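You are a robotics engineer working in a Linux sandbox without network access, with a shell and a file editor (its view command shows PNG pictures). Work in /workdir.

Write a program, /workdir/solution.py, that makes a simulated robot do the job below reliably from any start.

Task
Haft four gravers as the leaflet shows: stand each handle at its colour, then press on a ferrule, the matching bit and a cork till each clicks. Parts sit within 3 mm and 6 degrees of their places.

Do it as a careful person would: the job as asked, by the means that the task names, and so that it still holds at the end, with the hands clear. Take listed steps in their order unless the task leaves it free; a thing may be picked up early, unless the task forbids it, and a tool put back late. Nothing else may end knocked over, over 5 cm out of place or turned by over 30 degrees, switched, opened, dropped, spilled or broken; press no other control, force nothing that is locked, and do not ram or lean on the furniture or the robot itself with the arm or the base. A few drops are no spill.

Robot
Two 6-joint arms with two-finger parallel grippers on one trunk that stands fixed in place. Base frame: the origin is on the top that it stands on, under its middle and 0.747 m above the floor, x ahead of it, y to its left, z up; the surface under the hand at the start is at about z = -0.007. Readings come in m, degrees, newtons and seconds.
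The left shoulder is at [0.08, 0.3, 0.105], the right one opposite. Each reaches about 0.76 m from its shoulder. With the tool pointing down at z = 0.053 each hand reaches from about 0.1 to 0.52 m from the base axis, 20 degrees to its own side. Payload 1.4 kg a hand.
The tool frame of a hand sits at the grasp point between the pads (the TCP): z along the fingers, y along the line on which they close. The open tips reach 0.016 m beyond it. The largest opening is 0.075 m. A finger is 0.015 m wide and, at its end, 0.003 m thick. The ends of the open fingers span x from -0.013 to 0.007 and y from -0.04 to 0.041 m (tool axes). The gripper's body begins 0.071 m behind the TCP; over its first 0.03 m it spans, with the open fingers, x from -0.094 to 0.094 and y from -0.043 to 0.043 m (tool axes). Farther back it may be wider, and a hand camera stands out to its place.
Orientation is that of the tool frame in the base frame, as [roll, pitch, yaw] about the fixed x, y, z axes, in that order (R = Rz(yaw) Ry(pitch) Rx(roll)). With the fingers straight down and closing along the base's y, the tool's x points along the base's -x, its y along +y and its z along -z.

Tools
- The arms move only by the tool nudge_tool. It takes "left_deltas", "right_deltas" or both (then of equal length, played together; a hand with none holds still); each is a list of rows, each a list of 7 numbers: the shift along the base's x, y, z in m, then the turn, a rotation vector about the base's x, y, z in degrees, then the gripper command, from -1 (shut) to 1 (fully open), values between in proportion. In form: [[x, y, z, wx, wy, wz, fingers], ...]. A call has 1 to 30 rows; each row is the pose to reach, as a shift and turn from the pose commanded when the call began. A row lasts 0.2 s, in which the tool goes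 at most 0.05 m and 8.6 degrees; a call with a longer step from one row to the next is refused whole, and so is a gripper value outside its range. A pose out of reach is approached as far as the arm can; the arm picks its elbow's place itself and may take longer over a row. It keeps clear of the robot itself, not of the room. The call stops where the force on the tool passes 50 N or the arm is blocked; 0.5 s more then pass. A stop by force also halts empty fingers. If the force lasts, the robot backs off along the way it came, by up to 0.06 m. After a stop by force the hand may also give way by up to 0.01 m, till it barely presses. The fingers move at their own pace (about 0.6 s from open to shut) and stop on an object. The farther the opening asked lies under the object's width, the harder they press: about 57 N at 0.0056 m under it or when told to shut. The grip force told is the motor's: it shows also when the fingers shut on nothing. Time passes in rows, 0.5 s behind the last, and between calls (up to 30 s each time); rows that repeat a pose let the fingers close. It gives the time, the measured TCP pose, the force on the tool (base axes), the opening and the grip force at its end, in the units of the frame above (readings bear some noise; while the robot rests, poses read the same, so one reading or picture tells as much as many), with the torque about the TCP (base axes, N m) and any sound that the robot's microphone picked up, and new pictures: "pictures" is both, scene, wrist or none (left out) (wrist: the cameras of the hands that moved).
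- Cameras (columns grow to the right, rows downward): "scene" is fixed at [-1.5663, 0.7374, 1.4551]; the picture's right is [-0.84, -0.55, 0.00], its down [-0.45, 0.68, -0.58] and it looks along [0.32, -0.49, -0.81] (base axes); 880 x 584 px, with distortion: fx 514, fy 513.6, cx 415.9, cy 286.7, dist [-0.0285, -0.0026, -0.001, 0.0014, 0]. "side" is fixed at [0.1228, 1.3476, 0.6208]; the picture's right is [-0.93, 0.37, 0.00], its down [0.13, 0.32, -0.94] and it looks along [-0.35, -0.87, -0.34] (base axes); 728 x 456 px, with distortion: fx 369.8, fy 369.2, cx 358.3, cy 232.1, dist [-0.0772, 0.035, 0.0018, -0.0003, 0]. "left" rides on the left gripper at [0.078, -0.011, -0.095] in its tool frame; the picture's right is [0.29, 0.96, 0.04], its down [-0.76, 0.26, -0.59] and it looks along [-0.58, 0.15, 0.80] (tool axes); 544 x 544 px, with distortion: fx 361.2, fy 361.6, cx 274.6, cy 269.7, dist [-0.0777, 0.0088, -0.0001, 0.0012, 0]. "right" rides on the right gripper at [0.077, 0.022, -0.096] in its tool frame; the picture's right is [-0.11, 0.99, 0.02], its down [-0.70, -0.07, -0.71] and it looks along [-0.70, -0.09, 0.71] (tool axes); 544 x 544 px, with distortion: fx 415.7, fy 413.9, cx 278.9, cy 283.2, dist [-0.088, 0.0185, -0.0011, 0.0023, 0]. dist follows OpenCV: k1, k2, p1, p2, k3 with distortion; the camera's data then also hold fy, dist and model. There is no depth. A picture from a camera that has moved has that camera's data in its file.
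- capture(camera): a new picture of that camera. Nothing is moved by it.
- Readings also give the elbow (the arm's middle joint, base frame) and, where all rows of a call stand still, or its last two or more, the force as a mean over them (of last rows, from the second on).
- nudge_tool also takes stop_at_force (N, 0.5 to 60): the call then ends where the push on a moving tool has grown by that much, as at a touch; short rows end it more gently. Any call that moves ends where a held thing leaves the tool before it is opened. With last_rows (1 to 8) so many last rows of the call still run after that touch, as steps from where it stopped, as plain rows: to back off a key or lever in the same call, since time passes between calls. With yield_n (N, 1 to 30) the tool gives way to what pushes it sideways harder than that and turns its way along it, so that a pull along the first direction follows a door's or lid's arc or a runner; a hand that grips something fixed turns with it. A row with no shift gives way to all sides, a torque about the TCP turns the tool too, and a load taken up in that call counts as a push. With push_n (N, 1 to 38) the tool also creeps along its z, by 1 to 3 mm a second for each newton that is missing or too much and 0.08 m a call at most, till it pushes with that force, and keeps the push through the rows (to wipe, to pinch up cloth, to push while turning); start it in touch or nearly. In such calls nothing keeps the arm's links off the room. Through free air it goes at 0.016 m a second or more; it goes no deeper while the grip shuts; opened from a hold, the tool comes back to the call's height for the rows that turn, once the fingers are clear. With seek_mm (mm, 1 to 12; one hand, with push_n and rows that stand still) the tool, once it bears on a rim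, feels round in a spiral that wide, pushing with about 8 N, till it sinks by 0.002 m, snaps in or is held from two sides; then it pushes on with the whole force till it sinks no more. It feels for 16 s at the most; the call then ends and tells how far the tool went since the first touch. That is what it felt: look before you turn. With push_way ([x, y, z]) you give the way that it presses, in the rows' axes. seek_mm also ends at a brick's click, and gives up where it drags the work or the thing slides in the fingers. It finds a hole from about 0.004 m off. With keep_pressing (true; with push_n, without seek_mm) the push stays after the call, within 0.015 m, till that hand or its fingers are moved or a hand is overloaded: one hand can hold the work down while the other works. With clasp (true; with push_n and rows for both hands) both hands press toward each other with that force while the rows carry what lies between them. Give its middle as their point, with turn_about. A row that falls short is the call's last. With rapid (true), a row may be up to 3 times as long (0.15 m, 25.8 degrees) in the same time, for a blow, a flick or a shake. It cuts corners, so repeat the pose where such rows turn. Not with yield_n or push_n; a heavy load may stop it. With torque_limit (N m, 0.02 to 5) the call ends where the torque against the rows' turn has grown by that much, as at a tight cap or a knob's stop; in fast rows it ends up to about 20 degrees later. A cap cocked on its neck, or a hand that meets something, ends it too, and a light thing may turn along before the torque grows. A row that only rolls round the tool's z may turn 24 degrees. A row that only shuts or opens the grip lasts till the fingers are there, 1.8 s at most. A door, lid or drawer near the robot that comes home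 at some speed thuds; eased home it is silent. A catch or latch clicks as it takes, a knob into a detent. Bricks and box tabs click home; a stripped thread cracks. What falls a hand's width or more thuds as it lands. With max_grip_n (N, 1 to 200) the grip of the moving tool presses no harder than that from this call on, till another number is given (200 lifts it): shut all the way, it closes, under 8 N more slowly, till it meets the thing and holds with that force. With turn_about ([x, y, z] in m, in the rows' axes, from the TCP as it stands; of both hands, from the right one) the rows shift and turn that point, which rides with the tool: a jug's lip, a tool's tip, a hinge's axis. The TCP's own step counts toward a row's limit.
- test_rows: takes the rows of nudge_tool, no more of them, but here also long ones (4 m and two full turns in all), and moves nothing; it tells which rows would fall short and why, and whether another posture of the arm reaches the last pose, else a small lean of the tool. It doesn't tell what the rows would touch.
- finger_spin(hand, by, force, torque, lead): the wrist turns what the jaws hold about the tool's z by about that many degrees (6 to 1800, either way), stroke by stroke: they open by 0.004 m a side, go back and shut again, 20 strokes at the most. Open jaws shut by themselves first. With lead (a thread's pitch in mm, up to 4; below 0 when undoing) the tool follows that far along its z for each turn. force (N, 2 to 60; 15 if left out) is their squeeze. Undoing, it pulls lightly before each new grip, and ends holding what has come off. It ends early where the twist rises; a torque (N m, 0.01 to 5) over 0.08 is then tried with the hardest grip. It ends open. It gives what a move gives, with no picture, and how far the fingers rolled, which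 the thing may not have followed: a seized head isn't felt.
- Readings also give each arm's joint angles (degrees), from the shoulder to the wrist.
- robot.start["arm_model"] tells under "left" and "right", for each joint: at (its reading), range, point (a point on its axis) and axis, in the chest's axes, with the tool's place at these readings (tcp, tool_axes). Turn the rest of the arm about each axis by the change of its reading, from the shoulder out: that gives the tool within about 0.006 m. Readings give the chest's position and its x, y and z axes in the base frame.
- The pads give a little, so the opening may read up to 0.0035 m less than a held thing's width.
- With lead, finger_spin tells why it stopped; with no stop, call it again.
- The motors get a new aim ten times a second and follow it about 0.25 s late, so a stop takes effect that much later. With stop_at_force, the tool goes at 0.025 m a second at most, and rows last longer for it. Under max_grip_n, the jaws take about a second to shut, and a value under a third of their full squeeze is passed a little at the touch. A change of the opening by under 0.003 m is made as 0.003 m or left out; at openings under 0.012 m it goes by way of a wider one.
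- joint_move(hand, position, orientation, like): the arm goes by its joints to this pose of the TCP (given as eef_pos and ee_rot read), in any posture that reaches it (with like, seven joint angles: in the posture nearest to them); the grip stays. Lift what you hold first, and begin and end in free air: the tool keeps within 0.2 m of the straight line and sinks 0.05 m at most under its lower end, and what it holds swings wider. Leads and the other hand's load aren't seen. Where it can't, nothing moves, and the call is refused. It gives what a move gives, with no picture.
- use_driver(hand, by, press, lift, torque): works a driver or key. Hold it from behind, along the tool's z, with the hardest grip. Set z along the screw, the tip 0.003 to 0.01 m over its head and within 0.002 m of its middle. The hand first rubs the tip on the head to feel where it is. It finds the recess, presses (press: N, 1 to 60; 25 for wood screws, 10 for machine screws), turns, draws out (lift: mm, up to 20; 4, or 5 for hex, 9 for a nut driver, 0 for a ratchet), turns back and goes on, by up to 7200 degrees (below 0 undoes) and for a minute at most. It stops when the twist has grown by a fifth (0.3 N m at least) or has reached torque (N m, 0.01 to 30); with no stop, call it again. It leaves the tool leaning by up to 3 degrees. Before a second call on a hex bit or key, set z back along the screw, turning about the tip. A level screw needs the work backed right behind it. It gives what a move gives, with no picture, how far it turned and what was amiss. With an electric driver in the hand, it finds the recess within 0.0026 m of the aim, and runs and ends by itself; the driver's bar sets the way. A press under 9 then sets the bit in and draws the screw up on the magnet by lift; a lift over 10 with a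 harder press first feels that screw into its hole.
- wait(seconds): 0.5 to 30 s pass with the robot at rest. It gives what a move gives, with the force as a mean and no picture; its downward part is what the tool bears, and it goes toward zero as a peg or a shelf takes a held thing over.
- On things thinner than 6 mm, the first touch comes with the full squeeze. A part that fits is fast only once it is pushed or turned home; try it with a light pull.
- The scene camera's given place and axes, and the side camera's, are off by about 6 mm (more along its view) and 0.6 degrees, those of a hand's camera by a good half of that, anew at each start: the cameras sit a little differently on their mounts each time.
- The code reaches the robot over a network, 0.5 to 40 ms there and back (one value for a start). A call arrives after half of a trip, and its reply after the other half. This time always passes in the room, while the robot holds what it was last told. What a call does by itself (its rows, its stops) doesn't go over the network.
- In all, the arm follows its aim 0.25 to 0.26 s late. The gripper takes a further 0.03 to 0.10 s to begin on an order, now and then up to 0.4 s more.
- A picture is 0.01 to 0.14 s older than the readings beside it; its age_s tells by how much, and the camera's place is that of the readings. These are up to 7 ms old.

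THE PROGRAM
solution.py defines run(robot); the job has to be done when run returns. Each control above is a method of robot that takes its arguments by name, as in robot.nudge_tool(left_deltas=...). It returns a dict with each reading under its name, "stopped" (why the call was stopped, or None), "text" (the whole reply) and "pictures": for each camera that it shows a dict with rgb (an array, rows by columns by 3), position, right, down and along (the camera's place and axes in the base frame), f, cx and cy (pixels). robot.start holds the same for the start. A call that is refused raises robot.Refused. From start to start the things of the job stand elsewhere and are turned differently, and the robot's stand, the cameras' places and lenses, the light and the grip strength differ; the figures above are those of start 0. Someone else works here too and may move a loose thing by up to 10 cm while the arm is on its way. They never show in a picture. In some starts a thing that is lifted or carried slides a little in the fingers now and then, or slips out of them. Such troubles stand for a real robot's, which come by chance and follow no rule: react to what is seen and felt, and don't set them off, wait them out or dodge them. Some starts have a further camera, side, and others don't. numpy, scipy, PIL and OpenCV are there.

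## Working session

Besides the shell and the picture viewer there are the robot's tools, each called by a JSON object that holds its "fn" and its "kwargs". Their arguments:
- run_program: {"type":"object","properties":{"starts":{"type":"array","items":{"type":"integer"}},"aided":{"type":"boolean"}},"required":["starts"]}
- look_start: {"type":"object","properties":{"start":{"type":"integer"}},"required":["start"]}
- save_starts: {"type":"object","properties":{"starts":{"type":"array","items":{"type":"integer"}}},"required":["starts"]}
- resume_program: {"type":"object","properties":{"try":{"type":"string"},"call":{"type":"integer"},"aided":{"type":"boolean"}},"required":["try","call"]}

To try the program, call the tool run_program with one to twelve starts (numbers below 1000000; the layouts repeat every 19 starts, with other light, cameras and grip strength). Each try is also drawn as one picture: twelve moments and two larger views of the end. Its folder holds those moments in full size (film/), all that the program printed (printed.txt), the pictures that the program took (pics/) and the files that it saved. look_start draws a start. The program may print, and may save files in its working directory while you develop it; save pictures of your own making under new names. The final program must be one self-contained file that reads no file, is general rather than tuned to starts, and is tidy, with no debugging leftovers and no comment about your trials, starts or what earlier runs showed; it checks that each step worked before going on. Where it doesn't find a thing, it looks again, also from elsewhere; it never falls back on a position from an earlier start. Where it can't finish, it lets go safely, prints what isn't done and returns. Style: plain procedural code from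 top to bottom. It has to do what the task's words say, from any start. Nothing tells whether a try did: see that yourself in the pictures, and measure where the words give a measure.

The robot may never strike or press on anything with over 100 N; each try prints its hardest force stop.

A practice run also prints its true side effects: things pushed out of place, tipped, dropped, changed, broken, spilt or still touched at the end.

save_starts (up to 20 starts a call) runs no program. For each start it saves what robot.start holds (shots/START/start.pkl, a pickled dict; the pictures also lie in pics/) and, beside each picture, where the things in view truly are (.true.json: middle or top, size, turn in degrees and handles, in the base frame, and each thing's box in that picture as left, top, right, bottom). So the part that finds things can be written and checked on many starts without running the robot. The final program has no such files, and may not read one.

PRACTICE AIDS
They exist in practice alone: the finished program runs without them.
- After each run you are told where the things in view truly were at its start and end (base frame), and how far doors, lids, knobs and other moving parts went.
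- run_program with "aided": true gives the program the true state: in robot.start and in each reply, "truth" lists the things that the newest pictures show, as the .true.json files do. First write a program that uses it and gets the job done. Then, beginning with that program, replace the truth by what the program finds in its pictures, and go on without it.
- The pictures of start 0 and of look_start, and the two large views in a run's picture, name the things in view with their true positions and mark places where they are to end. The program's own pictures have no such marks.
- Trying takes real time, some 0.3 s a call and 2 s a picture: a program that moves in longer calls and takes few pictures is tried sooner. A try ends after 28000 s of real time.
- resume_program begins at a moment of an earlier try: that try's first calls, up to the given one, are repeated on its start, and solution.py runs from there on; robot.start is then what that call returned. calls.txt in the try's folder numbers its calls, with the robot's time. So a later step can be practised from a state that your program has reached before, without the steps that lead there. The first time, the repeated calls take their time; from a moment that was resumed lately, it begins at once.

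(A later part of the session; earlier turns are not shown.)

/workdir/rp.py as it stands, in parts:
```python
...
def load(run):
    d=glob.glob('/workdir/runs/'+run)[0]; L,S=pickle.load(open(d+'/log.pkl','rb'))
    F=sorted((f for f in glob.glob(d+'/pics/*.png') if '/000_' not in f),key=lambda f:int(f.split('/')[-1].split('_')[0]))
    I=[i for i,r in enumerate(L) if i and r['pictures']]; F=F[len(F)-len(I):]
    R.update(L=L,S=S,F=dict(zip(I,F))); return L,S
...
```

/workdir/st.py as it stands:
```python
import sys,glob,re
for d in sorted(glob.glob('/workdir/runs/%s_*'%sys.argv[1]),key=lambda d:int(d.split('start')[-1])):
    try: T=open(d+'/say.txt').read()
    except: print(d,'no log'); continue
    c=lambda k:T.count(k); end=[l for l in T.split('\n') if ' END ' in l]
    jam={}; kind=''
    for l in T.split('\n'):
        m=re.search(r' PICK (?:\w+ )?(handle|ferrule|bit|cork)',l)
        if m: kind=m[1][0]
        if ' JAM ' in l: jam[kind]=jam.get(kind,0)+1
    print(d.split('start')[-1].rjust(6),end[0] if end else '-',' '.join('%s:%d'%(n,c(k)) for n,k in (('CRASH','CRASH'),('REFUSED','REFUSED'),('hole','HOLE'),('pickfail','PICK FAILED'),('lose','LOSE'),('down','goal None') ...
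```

{"fn": "run_program", "kwargs": {"starts": [68,69,70,71,72,73,74,75,76,77,78,79]}}

```text
start 68: the program ran to its end; ended at 892 s after 520 calls; force stops 0; side effects: none; picture: runs/030_start68/film.png
truly, at the start (base frame, m): red banded handle middle [0.272, 0.222, 0.045], turned -94.0 degrees; blue banded handle middle [0.165, 0.229, 0.045], turned -94.0 degrees; green banded handle middle [0.324, 0.173, 0.045], turned 174.0 degrees; yellow banded handle middle [0.219, 0.226, 0.045], turned -94.0 degrees; brass ferrule middle [0.178, 0.127, 0.017], turned -167.0 degrees; red banded bit middle [0.194, -0.163, 0.061], turned -127.0 degrees; cork guard middle [0.242, 0.178, 0.019], turned -71.0 degrees; brass ferrule middle [0.157, 0.061, 0.017], turned -94.0 degrees; blue banded bit middle [0.301, -0.17, 0.061], turned -94.0 degrees; cork guard middle [0.337, 0.121, 0.019], turned -76.0 degrees; brass ferrule middle [0.153, 0.008, 0.017], turned -94.0 degrees; green banded bit middle [0.14, -0.16, 0.061], turned -94.0 degrees; cork guard middle [0.32, -0.255, 0.008], turned -150.0 degrees; brass ferrule middle [0.15, -0.046, 0.017], turned -94.0 degrees; yellow banded bit middle [0.247, -0.166, 0.061], turned -94.0 degrees; cork guard middle [0.367, -0.172, 0.008], turned -96.0 degrees
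truly, at the end (base frame, m): red banded handle middle [0.243, 0.11, 0.053], turned -138.0 degrees; blue banded handle middle [0.24, 0.056, 0.053], turned 175.0 degrees; green banded handle middle [0.237, 0.002, 0.053], turned 129.0 degrees; yellow banded handle middle [0.233, -0.051, 0.053], turned -137.0 degrees; red banded bit middle [0.243, 0.11, 0.116], turned -51.0 degrees; cork guard middle [0.24, 0.056, 0.158], turned 60.0 degrees; cork guard middle [0.243, 0.11, 0.157], turned 73.0 degrees; brass ferrule middle [0.237, 0.002, 0.081], turned -78.0 degrees; cork guard middle [0.233, -0.051, 0.157], turned -74.0 degrees; cork guard middle [0.237, 0.002, 0.157], turned -152.0 degrees; iron hafting holder middle [0.233, 0.03, 0.024], turned -94.0 degrees; label feeder middle [0.273, 0.398, -0.221], turned -94.0 degrees; graver leaflet middle [0.514, 0.087, 0.132], turned -95.0 degrees; graver parts board middle [0.233, 0.03, 0.016], turned -94.0 degrees; red bell box middle [0.39, 0.44, -0.221], turned -94.0 degrees; order board middle [0.341, 0.393, -0.264], turned -94.0 degrees
All four gravers are hafted.

start 69: the program ran to its end; ended at 971 s after 542 calls; force stops 0; side effects: none; picture: runs/030_start69/film.png
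truly, at the start (base frame, m): red banded handle middle [0.366, 0.126, 0.04], turned -92.0 degrees; blue banded handle middle [0.19, 0.186, 0.028], turned -67.0 degrees; green banded handle middle [0.43, 0.041, 0.04], turned 127.0 degrees; yellow banded handle middle [0.312, 0.128, 0.04], turned -92.0 degrees; brass ferrule middle [0.256, 0.015, 0.011], turned -92.0 degrees; red banded bit middle [0.298, -0.263, 0.055], turned 113.0 degrees; cork guard middle [0.337, 0.074, 0.014], turned -67.0 degrees; brass ferrule middle [0.255, -0.039, 0.011], turned -92.0 degrees; blue banded bit middle [0.352, -0.265, 0.055], turned -40.0 degrees; cork guard middle [0.416, -0.045, 0.017], turned -92.0 degrees; brass ferrule middle [0.253, -0.093, 0.011], turned -92.0 degrees; green banded bit middle [0.405, -0.267, 0.055], turned -26.0 degrees; cork guard middle [0.484, -0.14, 0.002], turned -160.0 degrees; yellow banded bit middle [0.244, -0.261, 0.055], turned 137.0 degrees; cork guard middle [0.47, -0.101, 0.002], turned -174.0 degrees; graver parts board middle [0.332, -0.069, 0.01], turned -92.0 degrees
truly, at the end (base frame, m): red banded handle middle [0.34, 0.011, 0.047], turned -108.0 degrees; blue banded handle middle [0.338, -0.042, 0.047], turned -98.0 degrees; green banded handle middle [0.336, -0.096, 0.047], turned 97.0 degrees; yellow banded handle middle [0.334, -0.149, 0.047], turned -108.0 degrees; red banded bit middle [0.34, 0.011, 0.111], turned 157.0 degrees; cork guard middle [0.338, -0.042, 0.152], turned 176.0 degrees; blue banded bit middle [0.338, -0.042, 0.111], turned 4.0 degrees; cork guard middle [0.334, -0.149, 0.152], turned -153.0 degrees; green banded bit middle [0.336, -0.096, 0.111], turned 33.0 degrees; cork guard middle [0.336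, -0.096, 0.152], turned 165.0 degrees; yellow banded bit middle [0.334, -0.149, 0.111], turned 167.0 degrees; cork guard middle [0.34, 0.012, 0.152], turned 75.0 degrees; graver parts board middle [0.332, -0.069, 0.01], turned -92.0 degrees; iron hafting holder middle [0.332, -0.069, 0.018], turned -92.0 degrees
All four gravers are hafted.

start 70: the program ran to its end; ended at 1091 s after 623 calls; force stops 0; side effects: none; picture: runs/030_start70/film.png
truly, at the start (base frame, m): red banded handle middle [0.337, 0.072, 0.043], turned -97.0 degrees; blue banded handle middle [0.284, 0.047, 0.043], turned -53.0 degrees; green banded handle middle [0.388, 0.066, 0.043], turned -97.0 degrees; yellow banded handle middle [0.232, 0.063, 0.043], turned 111.0 degrees; red banded bit middle [0.187, -0.284, 0.058], turned 99.0 degrees; cork guard middle [0.324, 0.031, 0.018], turned 156.0 degrees; blue banded bit middle [0.34, -0.303, 0.058], turned -97.0 degrees; cork guard middle [0.364, 0.035, 0.018], turned 164.0 degrees; green banded bit middle [0.289, -0.297, 0.058], turned 77.0 degrees; cork guard middle [0.39, -0.238, 0.012], turned -31.0 degrees; yellow banded bit middle [0.238, -0.29, 0.058], turned 52.0 degrees; cork guard middle [0.429, -0.222, 0.008], turned -155.0 degrees; graver leaflet middle [0.56, -0.144, 0.132], turned -97.0 degrees; graver parts board middle [0.288, -0.109, 0.015], turned -97.0 degrees; iron hafting holder middle [0.288, -0.109, 0.023], turned -97.0 degrees; label feeder middle [0.351, 0.256, -0.221], turned -97.0 degrees
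truly, at the end (base frame, m): red banded handle middle [0.302, -0.033, 0.051], turned -142.0 degrees; blue banded handle middle [0.296, -0.084, 0.051], turned -69.0 degrees; green banded handle middle [0.289, -0.135, 0.051], turned -128.0 degrees; yellow banded handle middle [0.282, -0.187, 0.051], turned 96.0 degrees; red banded bit middle [0.303, -0.033, 0.111], turned 66.0 degrees; cork guard middle [0.303, -0.034, 0.151], turned 63.0 degrees; brass ferrule middle [0.296, -0.084, 0.078], turned -38.0 degrees; blue banded bit middle [0.296, -0.085, 0.111], turned -69.0 degrees; cork guard middle [0.284, -0.186, 0.151], turned -81.0 degrees; brass ferrule middle [0.289, -0.135, 0.078], turned -82.0 degrees; green banded bit middle [0.289, -0.135, 0.111], turned 106.0 degrees; cork guard middle [0.289, -0.135, 0.151], turned -112.0 degrees; brass ferrule middle [0.282, -0.187, 0.078], turned -98.0 degrees; yellow banded bit middle [0.283, -0.186, 0.111], turned 98.0 degrees; cork guard middle [0.296, -0.085, 0.151], turned -163.0 degrees; graver parts board middle [0.288, -0.109, 0.015], turned -97.0 degrees
All four gravers are hafted.

start 71: the program ran to its end; ended at 959 s after 560 calls; force stops 0; side effects: none; picture: runs/030_start71/film.png
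truly, at the start (base frame, m): red banded handle middle [0.342, 0.121, 0.043], turned -88.0 degrees; blue banded handle middle [0.178, 0.112, 0.031], turned -88.0 degrees; green banded handle middle [0.393, 0.067, 0.043], turned -27.0 degrees; yellow banded handle middle [0.289, 0.119, 0.043], turned -88.0 degrees; red banded bit middle [0.247, -0.289, 0.055], turned 44.0 degrees; cork guard middle [0.402, 0.01, 0.021], turned -88.0 degrees; blue banded bit middle [0.305, -0.267, 0.058], turned -77.0 degrees; cork guard middle [0.325, 0.059, 0.017], turned 83.0 degrees; green banded bit middle [0.411, -0.262, 0.058], turned -142.0 degrees; cork guard middle [0.471, -0.213, 0.006], turned -119.0 degrees; brass ferrule middle [0.25, -0.156, 0.015], turned -88.0 degrees; yellow banded bit middle [0.358, -0.264, 0.058], turned -149.0 degrees; cork guard middle [0.436, -0.338, 0.006], turned 132.0 degrees; graver parts board middle [0.324, -0.073, 0.014], turned -88.0 degrees; iron hafting holder middle [0.324, -0.073, 0.022], turned -88.0 degrees; address label middle [0.298, 0.296, -0.185], turned -88.0 degrees
truly, at the end (base frame, m): red banded handle middle [0.325, 0.007, 0.051], turned -103.0 degrees; blue banded handle middle [0.328, -0.047, 0.051], turned -90.0 degrees; green banded handle middle [0.33, -0.1, 0.051], turned -71.0 degrees; yellow banded handle middle [0.332, -0.152, 0.051], turned -117.0 degrees; brass ferrule middle [0.325, 0.007, 0.078], turned -57.0 degrees; red banded bit middle [0.325, 0.007, 0.113], turned 90.0 degrees; cork guard middle [0.325, 0.007, 0.154], turned -87.0 degrees; brass ferrule middle [0.328, -0.047, 0.078], turned -44.0 degrees; blue banded bit middle [0.328, -0.047, 0.113], turned 11.0 degrees; cork guard middle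 [0.33, -0.099, 0.154], turned -176.0 degrees; brass ferrule middle [0.33, -0.1, 0.078], turned -57.0 degrees; green banded bit middle [0.33, -0.099, 0.113], turned -111.0 degrees; cork guard middle [0.328, -0.047, 0.154], turned -152.0 degrees; brass ferrule middle [0.332, -0.152, 0.078], turned -43.0 degrees; yellow banded bit middle [0.332, -0.152, 0.113], turned -134.0 degrees; cork guard middle [0.332, -0.152, 0.154], turned -104.0 degrees
All four gravers are hafted.

start 72: the program ran to its end; ended at 1195 s after 638 calls; force stops 0; side effects: none; picture: runs/030_start72/film.png
truly, at the start (base frame, m): red banded handle middle [0.393, 0.136, 0.041], turned 1.0 degrees; blue banded handle middle [0.141, 0.205, 0.029], turned 90.0 degrees; green banded handle middle [0.328, 0.142, 0.041], turned -123.0 degrees; yellow banded handle middle [0.254, 0.16, 0.041], turned -86.0 degrees; brass ferrule middle [0.213, 0.103, 0.013], turned 2.0 degrees; red banded bit middle [0.356, -0.185, 0.056], turned -1.0 degrees; cork guard middle [0.248, 0.114, 0.016], turned -124.0 degrees; brass ferrule middle [0.237, 0.02, 0.013], turned -85.0 degrees; blue banded bit middle [0.304, -0.19, 0.056], turned -111.0 degrees; cork guard middle [0.392, 0.033, 0.019], turned -85.0 degrees; green banded bit middle [0.253, -0.194, 0.056], turned 69.0 degrees; cork guard middle [0.409, -0.264, 0.004], turned -25.0 degrees; brass ferrule middle [0.246, -0.083, 0.013], turned -85.0 degrees; yellow banded bit middle [0.408, -0.181, 0.056], turned 146.0 degrees; cork guard middle [0.472, -0.034, 0.004], turned 135.0 degrees; graver leaflet middle [0.609, -0.071, 0.129], turned -82.0 degrees
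truly, at the end (base frame, m): red banded handle middle [0.313, 0.077, 0.048], turned -28.0 degrees; blue banded handle middle [0.318, 0.025, 0.048], turned 106.0 degrees; green banded handle middle [0.322, -0.026, 0.048], turned -137.0 degrees; yellow banded handle middle [0.327, -0.077, 0.048], turned -117.0 degrees; brass ferrule middle [0.313, 0.077, 0.075], turned 16.0 degrees; red banded bit middle [0.313, 0.077, 0.109], turned -46.0 degrees; cork guard middle [0.322, -0.026, 0.149], turned 174.0 degrees; blue banded bit middle [0.318, 0.025, 0.109], turned -111.0 degrees; cork guard middle [0.313, 0.077, 0.149], turned -99.0 degrees; brass ferrule middle [0.318, 0.025, 0.075], turned -57.0 degrees; green banded bit middle [0.322, -0.026, 0.109], turned 54.0 degrees; cork guard middle [0.318, 0.025, 0.149], turned 163.0 degrees; brass ferrule middle [0.322, -0.026, 0.075], turned -69.0 degrees; yellow banded bit middle [0.327, -0.077, 0.109], turned 175.0 degrees; cork guard middle [0.327, -0.077, 0.149], turned 146.0 degrees; address label middle [0.274, 0.368, -0.187], turned -85.0 degrees
All four gravers are hafted.

start 73: the program ran to its end; ended at 975 s after 551 calls; force stops 0; side effects: none; picture: runs/030_start73/film.png
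truly, at the start (base frame, m): red banded handle middle [0.37, 0.211, 0.037], turned -93.0 degrees; blue banded handle middle [0.318, 0.157, 0.037], turned -49.0 degrees; green banded handle middle [0.423, 0.209, 0.037], turned -93.0 degrees; yellow banded handle middle [0.273, 0.162, 0.037], turned 122.0 degrees; red banded bit middle [0.299, -0.173, 0.053], turned -93.0 degrees; cork guard middle [0.388, 0.169, 0.011], turned -26.0 degrees; blue banded bit middle [0.353, -0.176, 0.053], turned 65.0 degrees; cork guard middle [0.443, 0.159, 0.011], turned -69.0 degrees; brass ferrule middle [0.256, -0.004, 0.009], turned -93.0 degrees; green banded bit middle [0.406, -0.178, 0.053], turned 99.0 degrees; yellow banded bit middle [0.246, -0.171, 0.053], turned 43.0 degrees; cork guard middle [0.458, -0.17, 0.0], turned -112.0 degrees; iron hafting holder middle [0.335, 0.019, 0.016], turned -93.0 degrees; graver parts board middle [0.335, 0.019, 0.008], turned -93.0 degrees; graver leaflet middle [0.601, -0.014, 0.124], turned -90.0 degrees; label feeder middle [0.367, 0.388, -0.229], turned -93.0 degrees
truly, at the end (base frame, m): red banded handle middle [0.343, 0.098, 0.045], turned -108.0 degrees; blue banded handle middle [0.341, 0.045, 0.045], turned -19.0 degrees; green banded handle middle [0.338, -0.008, 0.045], turned -122.0 degrees; yellow banded handle middle [0.337, -0.062, 0.045], turned 108.0 degrees; brass ferrule middle [0.343, 0.098, 0.073], turned -47.0 degrees; red banded bit middle [0.343, 0.098, 0.108], turned -122.0 degrees; cork guard middle [0.341, 0.045, 0.148], turned -151.0 degrees; blue banded bit middle [0.341, 0.045, 0.108], turned 21.0 degrees; cork guard middle [0.343, 0.098, 0.148], turned 105.0 degrees; green banded bit middle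 [0.338, -0.008, 0.108], turned 37.0 degrees; cork guard middle [0.336, -0.061, 0.149], turned -121.0 degrees; yellow banded bit middle [0.336, -0.061, 0.109], turned 42.0 degrees; cork guard middle [0.338, -0.008, 0.148], turned -163.0 degrees; iron hafting holder middle [0.335, 0.019, 0.016], turned -93.0 degrees; graver parts board middle [0.335, 0.019, 0.007], turned -93.0 degrees; label feeder middle [0.367, 0.388, -0.229], turned -93.0 degrees
All four gravers are hafted.

start 74: the program ran to its end; ended at 1023 s after 565 calls; force stops 0; side effects: none; picture: runs/030_start74/film.png
truly, at the start (base frame, m): red banded handle middle [0.331, 0.159, 0.036], turned 126.0 degrees; blue banded handle middle [0.208, 0.126, 0.036], turned -21.0 degrees; green banded handle middle [0.358, 0.212, 0.036], turned -80.0 degrees; yellow banded handle middle [0.254, 0.194, 0.036], turned -80.0 degrees; brass ferrule middle [0.225, 0.074, 0.008], turned -80.0 degrees; red banded bit middle [0.427, -0.165, 0.051], turned 69.0 degrees; cork guard middle [0.278, 0.151, 0.01], turned 145.0 degrees; blue banded bit middle [0.271, -0.193, 0.051], turned 120.0 degrees; cork guard middle [0.371, 0.275, 0.004], turned 115.0 degrees; brass ferrule middle [0.244, -0.03, 0.008], turned -80.0 degrees; green banded bit middle [0.364, -0.196, 0.048], turned -4.0 degrees; brass ferrule middle [0.253, -0.082, 0.008], turned -80.0 degrees; yellow banded bit middle [0.323, -0.184, 0.051], turned 153.0 degrees; cork guard middle [0.464, -0.114, -0.001], turned 13.0 degrees; graver leaflet middle [0.616, -0.075, 0.123], turned -80.0 degrees; iron hafting holder middle [0.315, 0.01, 0.015], turned -80.0 degrees
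truly, at the end (base frame, m): red banded handle middle [0.305, 0.089, 0.043], turned 113.0 degrees; blue banded handle middle [0.315, 0.036, 0.043], turned -52.0 degrees; green banded handle middle [0.324, -0.015, 0.043], turned -114.0 degrees; yellow banded handle middle [0.333, -0.068, 0.043], turned -110.0 degrees; brass ferrule middle [0.305, 0.089, 0.071], turned -63.0 degrees; red banded bit middle [0.305, 0.089, 0.106], turned 37.0 degrees; cork guard middle [0.315, 0.036, 0.146], turned 173.0 degrees; brass ferrule middle [0.315, 0.036, 0.071], turned -62.0 degrees; blue banded bit middle [0.315, 0.036, 0.106], turned 90.0 degrees; cork guard middle [0.324, -0.015, 0.146], turned -172.0 degrees; brass ferrule middle [0.333, -0.068, 0.071], turned -5.0 degrees; green banded bit middle [0.324, -0.015, 0.106], turned 71.0 degrees; brass ferrule middle [0.324, -0.015, 0.071], turned -50.0 degrees; yellow banded bit middle [0.333, -0.067, 0.106], turned 123.0 degrees; cork guard middle [0.333, -0.067, 0.146], turned -31.0 degrees; label feeder middle [0.264, 0.377, -0.23], turned -80.0 degrees
All four gravers are hafted.

start 75: the program ran to its end; ended at 1275 s after 730 calls; force stops 0; side effects: none; picture: runs/030_start75/film.png
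truly, at the start (base frame, m): red banded handle middle [0.281, 0.217, 0.035], turned -76.0 degrees; blue banded handle middle [0.132, 0.147, 0.024], turned -110.0 degrees; green banded handle middle [0.22, 0.143, 0.035], turned 123.0 degrees; yellow banded handle middle [0.341, 0.193, 0.035], turned -23.0 degrees; red banded bit middle [0.27, -0.173, 0.05], turned -13.0 degrees; cork guard middle [0.311, 0.162, 0.01], turned 129.0 degrees; blue banded bit middle [0.321, -0.161, 0.05], turned 6.0 degrees; cork guard middle [0.372, 0.072, 0.014], turned -76.0 degrees; brass ferrule middle [0.234, -0.015, 0.008], turned -76.0 degrees; green banded bit middle [0.371, -0.149, 0.05], turned -96.0 degrees; cork guard middle [0.413, 0.062, -0.001], turned 27.0 degrees; brass ferrule middle [0.246, -0.065, 0.008], turned -76.0 degrees; yellow banded bit middle [0.421, -0.136, 0.05], turned -119.0 degrees; cork guard middle [0.416, -0.174, 0.01], turned 104.0 degrees; iron hafting holder middle [0.301, 0.028, 0.015], turned -76.0 degrees; graver parts board middle [0.301, 0.028, 0.007], turned -76.0 degrees
truly, at the end (base frame, m): red banded handle middle [0.287, 0.104, 0.043], turned -61.0 degrees; blue banded handle middle [0.3, 0.054, 0.043], turned -125.0 degrees; green banded handle middle [0.312, 0.004, 0.043], turned 109.0 degrees; yellow banded handle middle [0.326, -0.047, 0.043], turned -8.0 degrees; red banded bit middle [0.287, 0.104, 0.104], turned 17.0 degrees; cork guard middle [0.287, 0.104, 0.144], turned 112.0 degrees; blue banded bit middle [0.3, 0.054, 0.104], turned 37.0 degrees; cork guard middle [0.326, -0.047, 0.144], turned -167.0 degrees; brass ferrule middle [0.326, -0.047, 0.07], turned -120.0 degrees; green banded bit middle [0.312, 0.004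, 0.104], turned -67.0 degrees; cork guard middle [0.313, 0.004, 0.144], turned 59.0 degrees; brass ferrule middle [0.3, 0.054, 0.07], turned -105.0 degrees; yellow banded bit middle [0.326, -0.047, 0.104], turned -104.0 degrees; cork guard middle [0.3, 0.054, 0.144], turned 165.0 degrees; iron hafting holder middle [0.302, 0.028, 0.015], turned -76.0 degrees; graver parts board middle [0.301, 0.028, 0.007], turned -76.0 degrees
All four gravers are hafted.

start 76: the program ran to its end; ended at 1142 s after 598 calls; force stops 0; side effects: none; picture: runs/030_start76/film.png
truly, at the start (base frame, m): red banded handle middle [0.342, 0.188, 0.038], turned -81.0 degrees; blue banded handle middle [0.159, 0.216, 0.027], turned 36.0 degrees; green banded handle middle [0.394, 0.196, 0.038], turned -81.0 degrees; yellow banded handle middle [0.289, 0.18, 0.038], turned -81.0 degrees; brass ferrule middle [0.241, 0.111, 0.01], turned -129.0 degrees; red banded bit middle [0.347, -0.202, 0.054], turned -81.0 degrees; cork guard middle [0.361, 0.144, 0.012], turned -164.0 degrees; blue banded bit middle [0.297, -0.231, 0.051], turned 72.0 degrees; cork guard middle [0.422, 0.032, 0.016], turned -81.0 degrees; green banded bit middle [0.442, -0.207, 0.051], turned 108.0 degrees; cork guard middle [0.485, -0.072, 0.001], turned -76.0 degrees; yellow banded bit middle [0.399, -0.194, 0.054], turned -81.0 degrees; cork guard middle [0.492, -0.125, 0.001], turned -166.0 degrees; graver parts board middle [0.344, -0.007, 0.009], turned -81.0 degrees; iron hafting holder middle [0.344, -0.007, 0.017], turned -81.0 degrees; graver leaflet middle [0.624, -0.035, 0.126], turned -83.0 degrees
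truly, at the end (base frame, m): red banded handle middle [0.338, 0.072, 0.046], turned -127.0 degrees; blue banded handle middle [0.346, 0.02, 0.046], turned -38.0 degrees; green banded handle middle [0.354, -0.032, 0.046], turned -112.0 degrees; yellow banded handle middle [0.361, -0.085, 0.046], turned -111.0 degrees; brass ferrule middle [0.338, 0.072, 0.074], turned -99.0 degrees; red banded bit middle [0.338, 0.072, 0.109], turned -112.0 degrees; cork guard middle [0.346, 0.02, 0.149], turned 175.0 degrees; brass ferrule middle [0.361, -0.085, 0.074], turned -95.0 degrees; blue banded bit middle [0.346, 0.02, 0.109], turned 87.0 degrees; cork guard middle [0.338, 0.072, 0.149], turned -81.0 degrees; green banded bit middle [0.354, -0.032, 0.109], turned 139.0 degrees; cork guard middle [0.354, -0.032, 0.149], turned -176.0 degrees; brass ferrule middle [0.346, 0.02, 0.074], turned -51.0 degrees; yellow banded bit middle [0.361, -0.085, 0.109], turned -49.0 degrees; cork guard middle [0.361, -0.084, 0.149], turned -89.0 degrees; label feeder middle [0.305, 0.361, -0.228], turned -81.0 degrees
All four gravers are hafted.

start 77: the program ran to its end; ended at 1182 s after 680 calls; force stops 0; side effects: none; picture: runs/030_start77/film.png
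truly, at the start (base frame, m): red banded handle middle [0.295, 0.151, 0.041], turned -77.0 degrees; blue banded handle middle [0.238, 0.072, 0.041], turned 100.0 degrees; green banded handle middle [0.346, 0.163, 0.041], turned -77.0 degrees; yellow banded handle middle [0.244, 0.139, 0.041], turned -77.0 degrees; brass ferrule middle [0.195, 0.047, 0.014], turned -57.0 degrees; red banded bit middle [0.328, -0.23, 0.056], turned -77.0 degrees; cork guard middle [0.401, 0.114, 0.005], turned 12.0 degrees; blue banded bit middle [0.43, -0.207, 0.056], turned -77.0 degrees; green banded bit middle [0.278, -0.241, 0.056], turned 8.0 degrees; cork guard middle [0.486, -0.264, 0.005], turned -28.0 degrees; yellow banded bit middle [0.383, -0.24, 0.054], turned 74.0 degrees; cork guard middle [0.443, -0.052, 0.005], turned 175.0 degrees; graver parts board middle [0.312, -0.039, 0.012], turned -77.0 degrees; iron hafting holder middle [0.312, -0.039, 0.02], turned -77.0 degrees; graver leaflet middle [0.569, -0.031, 0.129], turned -77.0 degrees; red bell box middle [0.345, 0.399, -0.224], turned -77.0 degrees
truly, at the end (base frame, m): red banded handle middle [0.299, 0.038, 0.049], turned -123.0 degrees; blue banded handle middle [0.311, -0.014, 0.049], turned 87.0 degrees; green banded handle middle [0.322, -0.065, 0.049], turned -92.0 degrees; yellow banded handle middle [0.334, -0.115, 0.049], turned -91.0 degrees; brass ferrule middle [0.299, 0.038, 0.076], turned -42.0 degrees; red banded bit middle [0.299, 0.038, 0.11], turned 13.0 degrees; cork guard middle [0.334, -0.115, 0.15], turned 165.0 degrees; brass ferrule middle [0.311, -0.014, 0.076], turned -62.0 degrees; blue banded bit middle [0.311, -0.014, 0.11], turned -76.0 degrees; cork guard middle [0.299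, 0.038, 0.15], turned 53.0 degrees; brass ferrule middle [0.322, -0.065, 0.076], turned -77.0 degrees; green banded bit middle [0.322, -0.065, 0.11], turned 53.0 degrees; cork guard middle [0.311, -0.014, 0.15], turned 163.0 degrees; brass ferrule middle [0.334, -0.115, 0.076], turned -77.0 degrees; yellow banded bit middle [0.334, -0.115, 0.11], turned 90.0 degrees; cork guard middle [0.322, -0.065, 0.15], turned 46.0 degrees
All four gravers are hafted.

start 78: the program ran to its end; ended at 1166 s after 678 calls; force stops 0; side effects: none; picture: runs/030_start78/film.png
truly, at the start (base frame, m): red banded handle middle [0.344, 0.122, 0.04], turned 41.0 degrees; blue banded handle middle [0.199, 0.195, 0.04], turned -86.0 degrees; green banded handle middle [0.351, 0.206, 0.04], turned -86.0 degrees; yellow banded handle middle [0.25, 0.199, 0.04], turned -86.0 degrees; brass ferrule middle [0.209, 0.087, 0.013], turned -86.0 degrees; red banded bit middle [0.276, -0.17, 0.054], turned 13.0 degrees; cork guard middle [0.284, 0.158, 0.015], turned 120.0 degrees; brass ferrule middle [0.213, 0.036, 0.013], turned -86.0 degrees; blue banded bit middle [0.33, -0.19, 0.052], turned -46.0 degrees; brass ferrule middle [0.216, -0.014, 0.013], turned -86.0 degrees; green banded bit middle [0.225, -0.174, 0.054], turned 34.0 degrees; cork guard middle [0.369, -0.004, 0.018], turned -86.0 degrees; brass ferrule middle [0.22, -0.065, 0.013], turned -86.0 degrees; yellow banded bit middle [0.378, -0.163, 0.054], turned 137.0 degrees; cork guard middle [0.439, -0.024, 0.004], turned 71.0 degrees; iron hafting holder middle [0.288, 0.016, 0.019], turned -86.0 degrees
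truly, at the end (base frame, m): red banded handle middle [0.288, 0.092, 0.047], turned 26.0 degrees; blue banded handle middle [0.292, 0.042, 0.047], turned -145.0 degrees; green banded handle middle [0.295, -0.01, 0.047], turned -116.0 degrees; yellow banded handle middle [0.298, -0.06, 0.047], turned -119.0 degrees; red banded bit middle [0.288, 0.092, 0.107], turned -16.0 degrees; blue banded bit middle [0.292, 0.042, 0.107], turned 44.0 degrees; cork guard middle [0.288, 0.092, 0.146], turned 67.0 degrees; brass ferrule middle [0.298, -0.06, 0.074], turned -77.0 degrees; green banded bit middle [0.295, -0.01, 0.107], turned 16.0 degrees; cork guard middle [0.298, -0.06, 0.146], turned -85.0 degrees; yellow banded bit middle [0.298, -0.06, 0.107], turned 107.0 degrees; iron hafting holder middle [0.288, 0.016, 0.019], turned -86.0 degrees; label feeder middle [0.278, 0.386, -0.224], turned -86.0 degrees; graver parts board middle [0.288, 0.016, 0.011], turned -86.0 degrees; red bell box middle [0.388, 0.444, -0.224], turned -86.0 degrees; order board middle [0.347, 0.391, -0.268], turned -86.0 degrees
All four gravers are hafted.

start 79: the program ran to its end; ended at 1368 s after 733 calls; force stops 0; side effects: none; picture: runs/030_start79/film.png
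truly, at the start (base frame, m): red banded handle middle [0.273, 0.117, 0.04], turned -87.0 degrees; blue banded handle middle [0.168, 0.111, 0.04], turned -87.0 degrees; green banded handle middle [0.355, 0.079, 0.04], turned 19.0 degrees; yellow banded handle middle [0.22, 0.114, 0.04], turned -87.0 degrees; red banded bit middle [0.242, -0.266, 0.055], turned -32.0 degrees; cork guard middle [0.334, 0.009, 0.018], turned -87.0 degrees; brass ferrule middle [0.18, -0.052, 0.012], turned -87.0 degrees; blue banded bit middle [0.347, -0.26, 0.055], turned -87.0 degrees; green banded bit middle [0.295, -0.263, 0.055], turned -35.0 degrees; cork guard middle [0.392, -0.126, 0.004], turned -3.0 degrees; yellow banded bit middle [0.167, -0.268, 0.053], turned 159.0 degrees; cork guard middle [0.364, -0.066, 0.015], turned -179.0 degrees; graver parts board middle [0.257, -0.074, 0.011], turned -87.0 degrees; iron hafting holder middle [0.257, -0.074, 0.019], turned -87.0 degrees; graver leaflet middle [0.532, -0.045, 0.128], turned -90.0 degrees; red bell box middle [0.363, 0.353, -0.225], turned -87.0 degrees
truly, at the end (base frame, m): red banded handle middle [0.257, 0.005, 0.048], turned -99.0 degrees; blue banded handle middle [0.262, -0.047, 0.048], turned -73.0 degrees; green banded handle middle [0.265, -0.099, 0.048], turned -124.0 degrees; yellow banded handle middle [0.267, -0.151, 0.048], turned -101.0 degrees; red banded bit middle [0.257, 0.005, 0.11], turned 31.0 degrees; cork guard middle [0.257, 0.005, 0.15], turned -86.0 degrees; brass ferrule middle [0.267, -0.151, 0.075], turned -115.0 degrees; blue banded bit middle [0.262, -0.047, 0.11], turned -41.0 degrees; cork guard middle [0.265, -0.099, 0.15], turned -163.0 degrees; green banded bit middle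 [0.265, -0.099, 0.11], turned 8.0 degrees; cork guard middle [0.268, -0.152, 0.15], turned -126.0 degrees; brass ferrule middle [0.257, 0.005, 0.075], turned -147.0 degrees; yellow banded bit middle [0.268, -0.152, 0.11], turned -137.0 degrees; cork guard middle [0.262, -0.047, 0.15], turned 167.0 degrees; graver parts board middle [0.258, -0.074, 0.011], turned -87.0 degrees; iron hafting holder middle [0.258, -0.074, 0.019], turned -87.0 degrees
All four gravers are hafted.
```

```bash
cd /workdir; python st.py 030 2>&1 | cut -c1-260 | tail -70; cat m5.py; python m5.py 030
```

```text
    68 520 END 891.7 [4, 4, 4, 4] cpu 82 hole:1 jam {'c': 2}
    69 542 END 971.2 [4, 4, 4, 4] cpu 123 hole:2 lose:2 down:2 early:1 jam {'f': 1}
    70 623 END 1090.5 [4, 4, 4, 4] cpu 126 hole:3 lose:2 down:2 jam {'f': 8}
    71 560 END 958.6 [4, 4, 4, 4] cpu 88 hole:1 jam {'f': 4}
    72 638 END 1194.8 [4, 4, 4, 4] cpu 148 hole:3 lose:2 down:2 jam {'f': 2}
    73 551 END 975.2 [4, 4, 4, 4] cpu 107 hole:1 lose:1 down:1 jam {'f': 1}
    74 565 END 1023.3 [4, 4, 4, 4] cpu 116 hole:3 pickfail:1 lose:3 down:1 jam {'c': 2}
    75 730 END 1275.4 [4, 4, 4, 4] cpu 137 hole:4 pickfail:2 lose:5 down:3 early:1 slip:1 stop:1 reachf:1 jam {'h': 1, 'f': 9}
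    76 598 END 1142.4 [4, 4, 4, 4] cpu 132 hole:2 lose:1 down:1 jam {}
    77 680 END 1181.9 [4, 4, 4, 4] cpu 132 hole:6 pickfail:1 lose:3 down:2 early:2 jam {'f': 1, 'b': 8}
    78 678 END 1165.9 [4, 4, 4, 4] cpu 121 hole:1 pickfail:2 lose:2 down:1 slip:1 stop:1 reachf:1 jam {'f': 5, 'b': 3}
    79 733 END 1368.4 [4, 4, 4, 4] cpu 201 hole:3 pickfail:1 lose:7 down:5 slip:2 stop:2 reachf:1 jam {'f': 4, 'c': 1}
import sys,glob,cv2,numpy as np
ims=[]
for d in sorted(glob.glob('runs/%s_*'%sys.argv[1]),key=lambda d:int(d.split('start')[-1])):
    f=sorted(glob.glob(d+'/pics/*.png'),key=lambda f:int(f.split('/')[-1].split('_')[0]))[-1]
    im=cv2.resize(cv2.imread(f),(400,400),interpolation=cv2.INTER_AREA); cv2.putText(im,d.split('start')[-1],(5,25),0,.9,(255,0,255),2); ims.append(im)
while len(ims)%4: ims.append(ims[0]*0)
cv2.imwrite('v/m.png',np.vstack([np.hstack(ims[k:k+4]) for k in range(0,len(ims),4)]))
```

View /workdir/v/m.png

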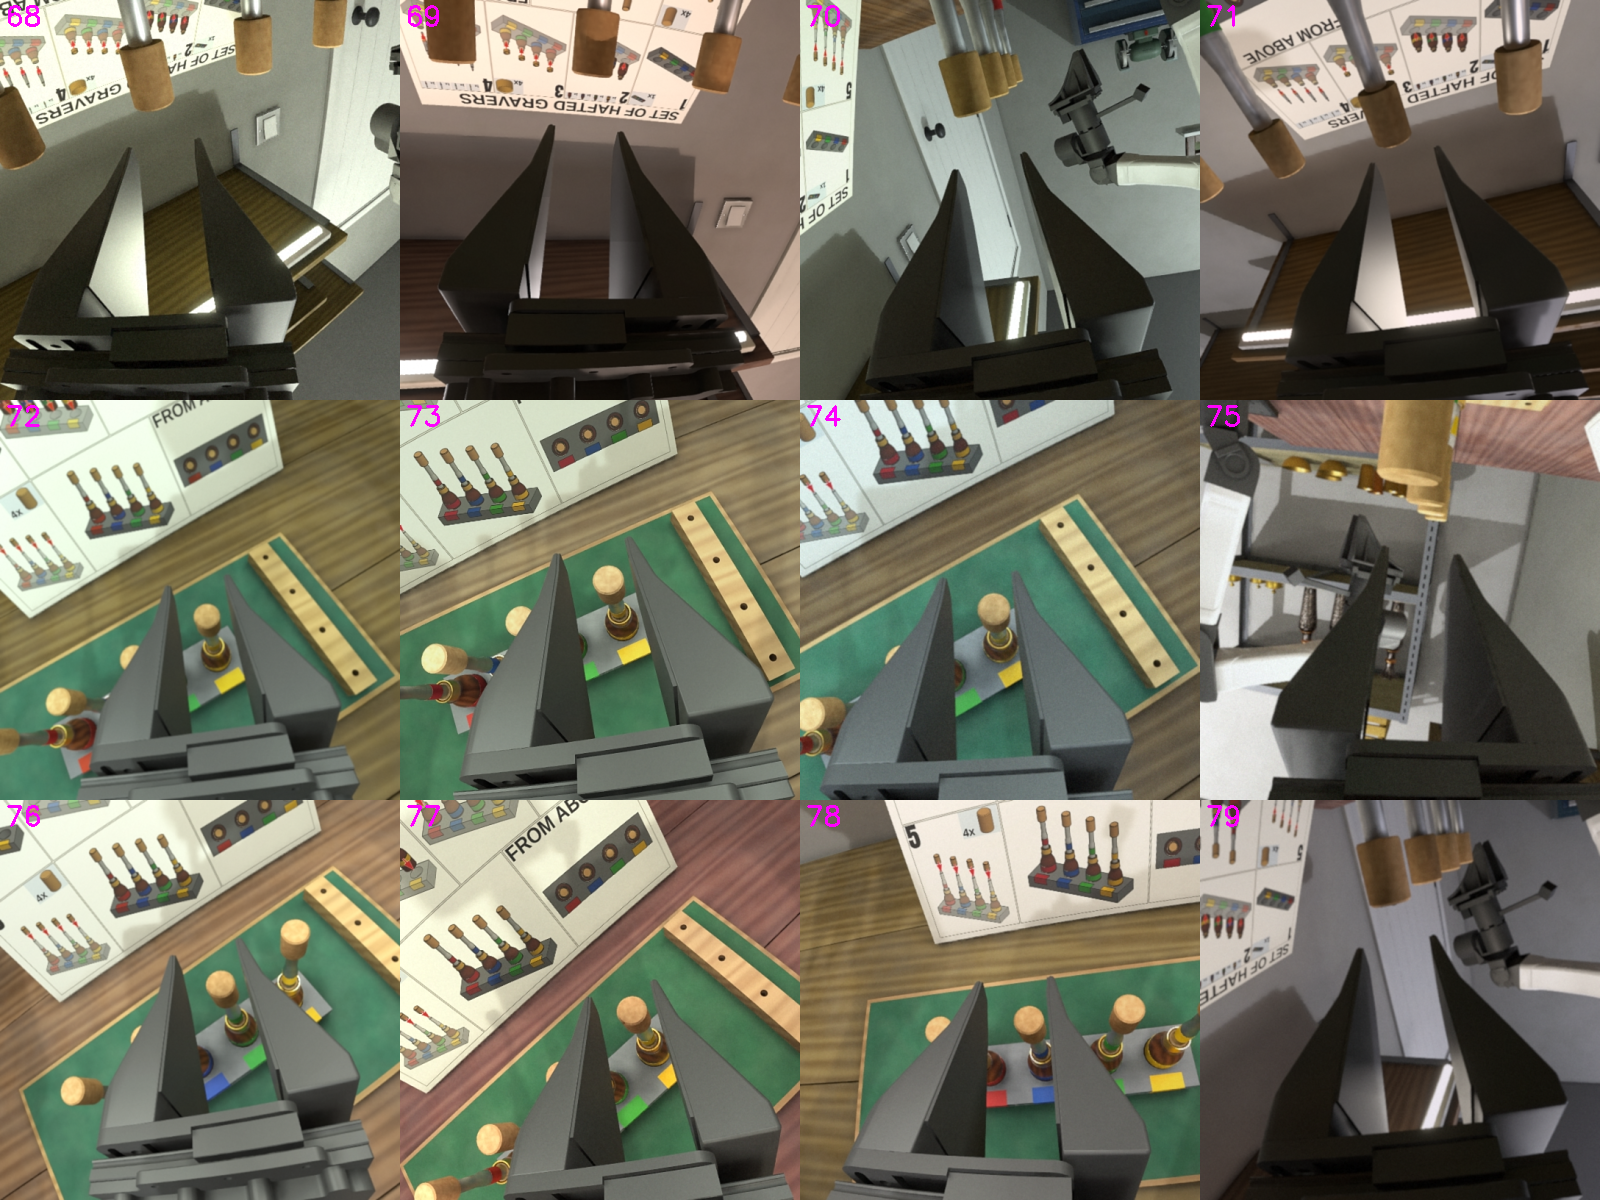

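```bash
cd /workdir && cat st.py; cat rp.py | head -30; ls runs/030_start75; head -c 1200 runs/030_start75/calls.txt; for s in 75 78 79; do echo == $s; grep -n -i -E "slip|stop|thud|reach fail|reachf" runs/030_start$s/say.txt | cut -c1-220; done
```

```text
import sys,glob,re
for d in sorted(glob.glob('/workdir/runs/%s_*'%sys.argv[1]),key=lambda d:int(d.split('start')[-1])):
    try: T=open(d+'/say.txt').read()
    except: print(d,'no log'); continue
    c=lambda k:T.count(k); end=[l for l in T.split('\n') if ' END ' in l]
    jam={}; kind=''
    for l in T.split('\n'):
        m=re.search(r' PICK (?:\w+ )?(handle|ferrule|bit|cork)',l)
        if m: kind=m[1][0]
        if ' JAM ' in l: jam[kind]=jam.get(kind,0)+1
    print(d.split('start')[-1].rjust(6),end[0] if end else '-',' '.join('%s:%d'%(n,c(k)) for n,k in (('CRASH','CRASH'),('REFUSED','REFUSED'),('hole','HOLE'),('pickfail','PICK FAILED'),('lose','LOSE'),('down','goal None'),('early','EARLY'),('thud','thud'),('slip','left the tool'),('stop','stopped in'),('oor','out of reach'),('noroute','NO ROUTE'),('noplan','NO PLAN'),('reachf','REACH FAILED'),('hlost','HOLDER LOST')) if c(k)),'jam',jam)
import lib
from lib import *
R={}
def load(run):
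    d=glob.glob('/workdir/runs/'+run)[0]; L,S=pickle.load(open(d+'/log.pkl','rb'))
    F=sorted((f for f in glob.glob(d+'/pics/*.png') if '/000_' not in f),key=lambda f:int(f.split('/')[-1].split('_')[0]))
    I=[i for i,r in enumerate(L) if i and r['pictures']]; F=F[len(F)-len(I):]
    R.update(L=L,S=S,F=dict(zip(I,F))); return L,S
def img(i): return np.ascontiguousarray(cv2.imread(R['F'][i])[:,:,::-1])
def restore(i,tag):
    k=max(k for k in R['S'] if k[1]==tag and k[0]<=i); job.clear(); job.update(pickle.loads(R['S'][k])); [job[h].setdefault('slid',job[h].get('caught',False)) for h in SIDE]; return k
def raw(i):
    r=R['L'][i]; h=list(r['pictures'])[0]; r=dict(r,pictures={h:dict(r['pictures'][h],rgb=img(i))})
    v=make_view(r,h); v['image']*=job[h]['gain']; q=solve_joints(h,read_tool(r,h)); b=r['before'][h]
    return dict(v,joints=q,way=np.clip(b['way']+(q-b['joints'])/(.15*DEG),-1,1),i=i)
def before_look(i):
    restore(i-1,'look'); v=raw(i); job[v['hand']].update(joints=v['joints'],way=v['way'],width=v['width'],view=v); return v
def relook(i):
    v=before_look(i); lib.photograph=lambda h:v; return look(v['hand'])
def find_views(i):
    k=restore(i,'find'); V=pickle.loads(R['S'][k[0],'views'])
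    return [dict(v,image=raw(v['i'])['image']) for v in V]
def onboard(p): return (carry(np.linalg.inv(job['board']),p)*1000).round().astype(int)
def tw(a,b): t=twist_between(a,b); return np.r_[t[:3]*1000,t[3:]/DEG]
def ov(v,pts,box=None,z=1): return overlay(dict(v,image=np.clip(v['image'],0,255)),pts,box,z)
def pedges(p,v,pose=None): return visible_edges(v,part_edges(p,p['pose'] if pose is None else pose,v['camera'][:3,3]),fixed_solids()[1:]+other_solids(p))[1][:,:3]
class Fake:
    def __init__(s,L): s.start=L[0]
def survey_views(n=12):
    begin(Fake(R['L'])); V=[]
calls.txt
film
film.png
log.pkl
pics
printed.txt
say.txt
solution.py
1 1.8 s nudge_tool
2 3.9 s nudge_tool
3 8.4 s nudge_tool
4 9.2 s nudge_tool
5 11.1 s nudge_tool
6 11.8 s nudge_tool
7 14.0 s nudge_tool
8 14.7 s nudge_tool
9 18.3 s nudge_tool
10 19.0 s nudge_tool
11 21.1 s nudge_tool
12 21.9 s nudge_tool
13 24.6 s nudge_tool
14 25.3 s nudge_tool
15 29.3 s nudge_tool
16 30.6 s nudge_tool
17 32.7 s nudge_tool
18 37.3 s nudge_tool
19 38.0 s nudge_tool
20 40.0 s nudge_tool
21 40.7 s nudge_tool
22 42.8 s nudge_tool
23 43.5 s nudge_tool
24 47.1 s nudge_tool
25 47.8 s nudge_tool
26 50.0 s nudge_tool
27 50.7 s nudge_tool
28 53.4 s nudge_tool
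29 54.1 s nudge_tool
30 58.1 s nudge_tool
31 91.4 s nudge_tool
32 92.2 s nudge_tool
33 94.2 s nudge_tool
34 96.1 s nudge_tool
35 98.1 s nudge_tool
36 99.6 s nudge_tool
37 101.3 s nudge_tool
38 102.0 s nudge_tool
39 113.3 s nudge_tool
40 115.2 s nudge_tool
41 116.1 s nudge_tool
42 117.0 s nudge_tool
43 119.0 s nudge_tool
44 120.3 s nudge_tool
45 122.0 s nudge_tool
46 123.6 s nudge_tool
47 128.2 s nudge_tool
48 129.0 s nudge_tool
49 133.4 s nudge_tool
50 138.1 s nudge_tool
51 138.9 s nudge_tool
52 143.2 s nudge_tool
53 143.9 s nudge_tool
54 147.3 s nudge_tool
55 148.0 s nudge_tool
56 152.4 s nudge_tool
57 153.1 s nudge_== 75
200:366    !! ['stopped in row 6 (right hand): the held thing left the tool; the commanded pose is now the measured one']
202:366   REACH FAILED [ 62.9  11.4 106.6  38.1  83.1 -10.1]
== 78
216:460    !! ['stopped in row 5 (right hand): the held thing left the tool; the commanded pose is now the measured one']
218:460   REACH FAILED [ 19.7  -3.3 112.8  52.7  85.7  -5.4]
== 79
59:97    !! ['stopped in row 6 (left hand): the held thing left the tool; the commanded pose is now the measured one']
95:154    !! ['stopped in row 6 (left hand): the held thing left the tool; the commanded pose is now the measured one']
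97:154   REACH FAILED [ 21.5   8.5 116.7  70.1  70.3  67.8]
```

```bash
cd /workdir && cat > q7.py <<'E'
import sys,glob,pickle,numpy as np
for d in sorted(glob.glob('runs/%s_*'%sys.argv[1]),key=lambda d:int(d.split('start')[-1])):
    X=pickle.load(open(d+'/log.pkl','rb'))
    L=X[0] if isinstance(X,(tuple,list)) and not isinstance(X[0],dict) else (X['L'] if isinstance(X,dict) and 'L' in X else X)
    h=[(i,str(r.get('heard'))) for i,r in enumerate(L) if r.get('heard')]
    f=max((np.linalg.norm(r[s+'_ft_force']),i) for i,r in enumerate(L) for s in('left','right') if s+'_ft_force' in r)
    print(d[-7:],'clicks',sum('snap' in t for _,t in h),[(i,t[:50]) for i,t in h if 'snap' not in t],'maxF %.0f @%d'%f)
E
python q7.py 030
```

```text
start68 clicks 12 [] maxF 23 @219
start69 clicks 12 [] maxF 22 @267
start70 clicks 12 [] maxF 27 @322
start71 clicks 12 [] maxF 25 @214
start72 clicks 12 [] maxF 23 @274
start73 clicks 12 [] maxF 25 @232
start74 clicks 12 [] maxF 24 @230
start75 clicks 12 [] maxF 26 @257
start76 clicks 12 [] maxF 26 @502
start77 clicks 12 [] maxF 28 @267
start78 clicks 12 [] maxF 43 @268
start79 clicks 12 [] maxF 22 @318
```

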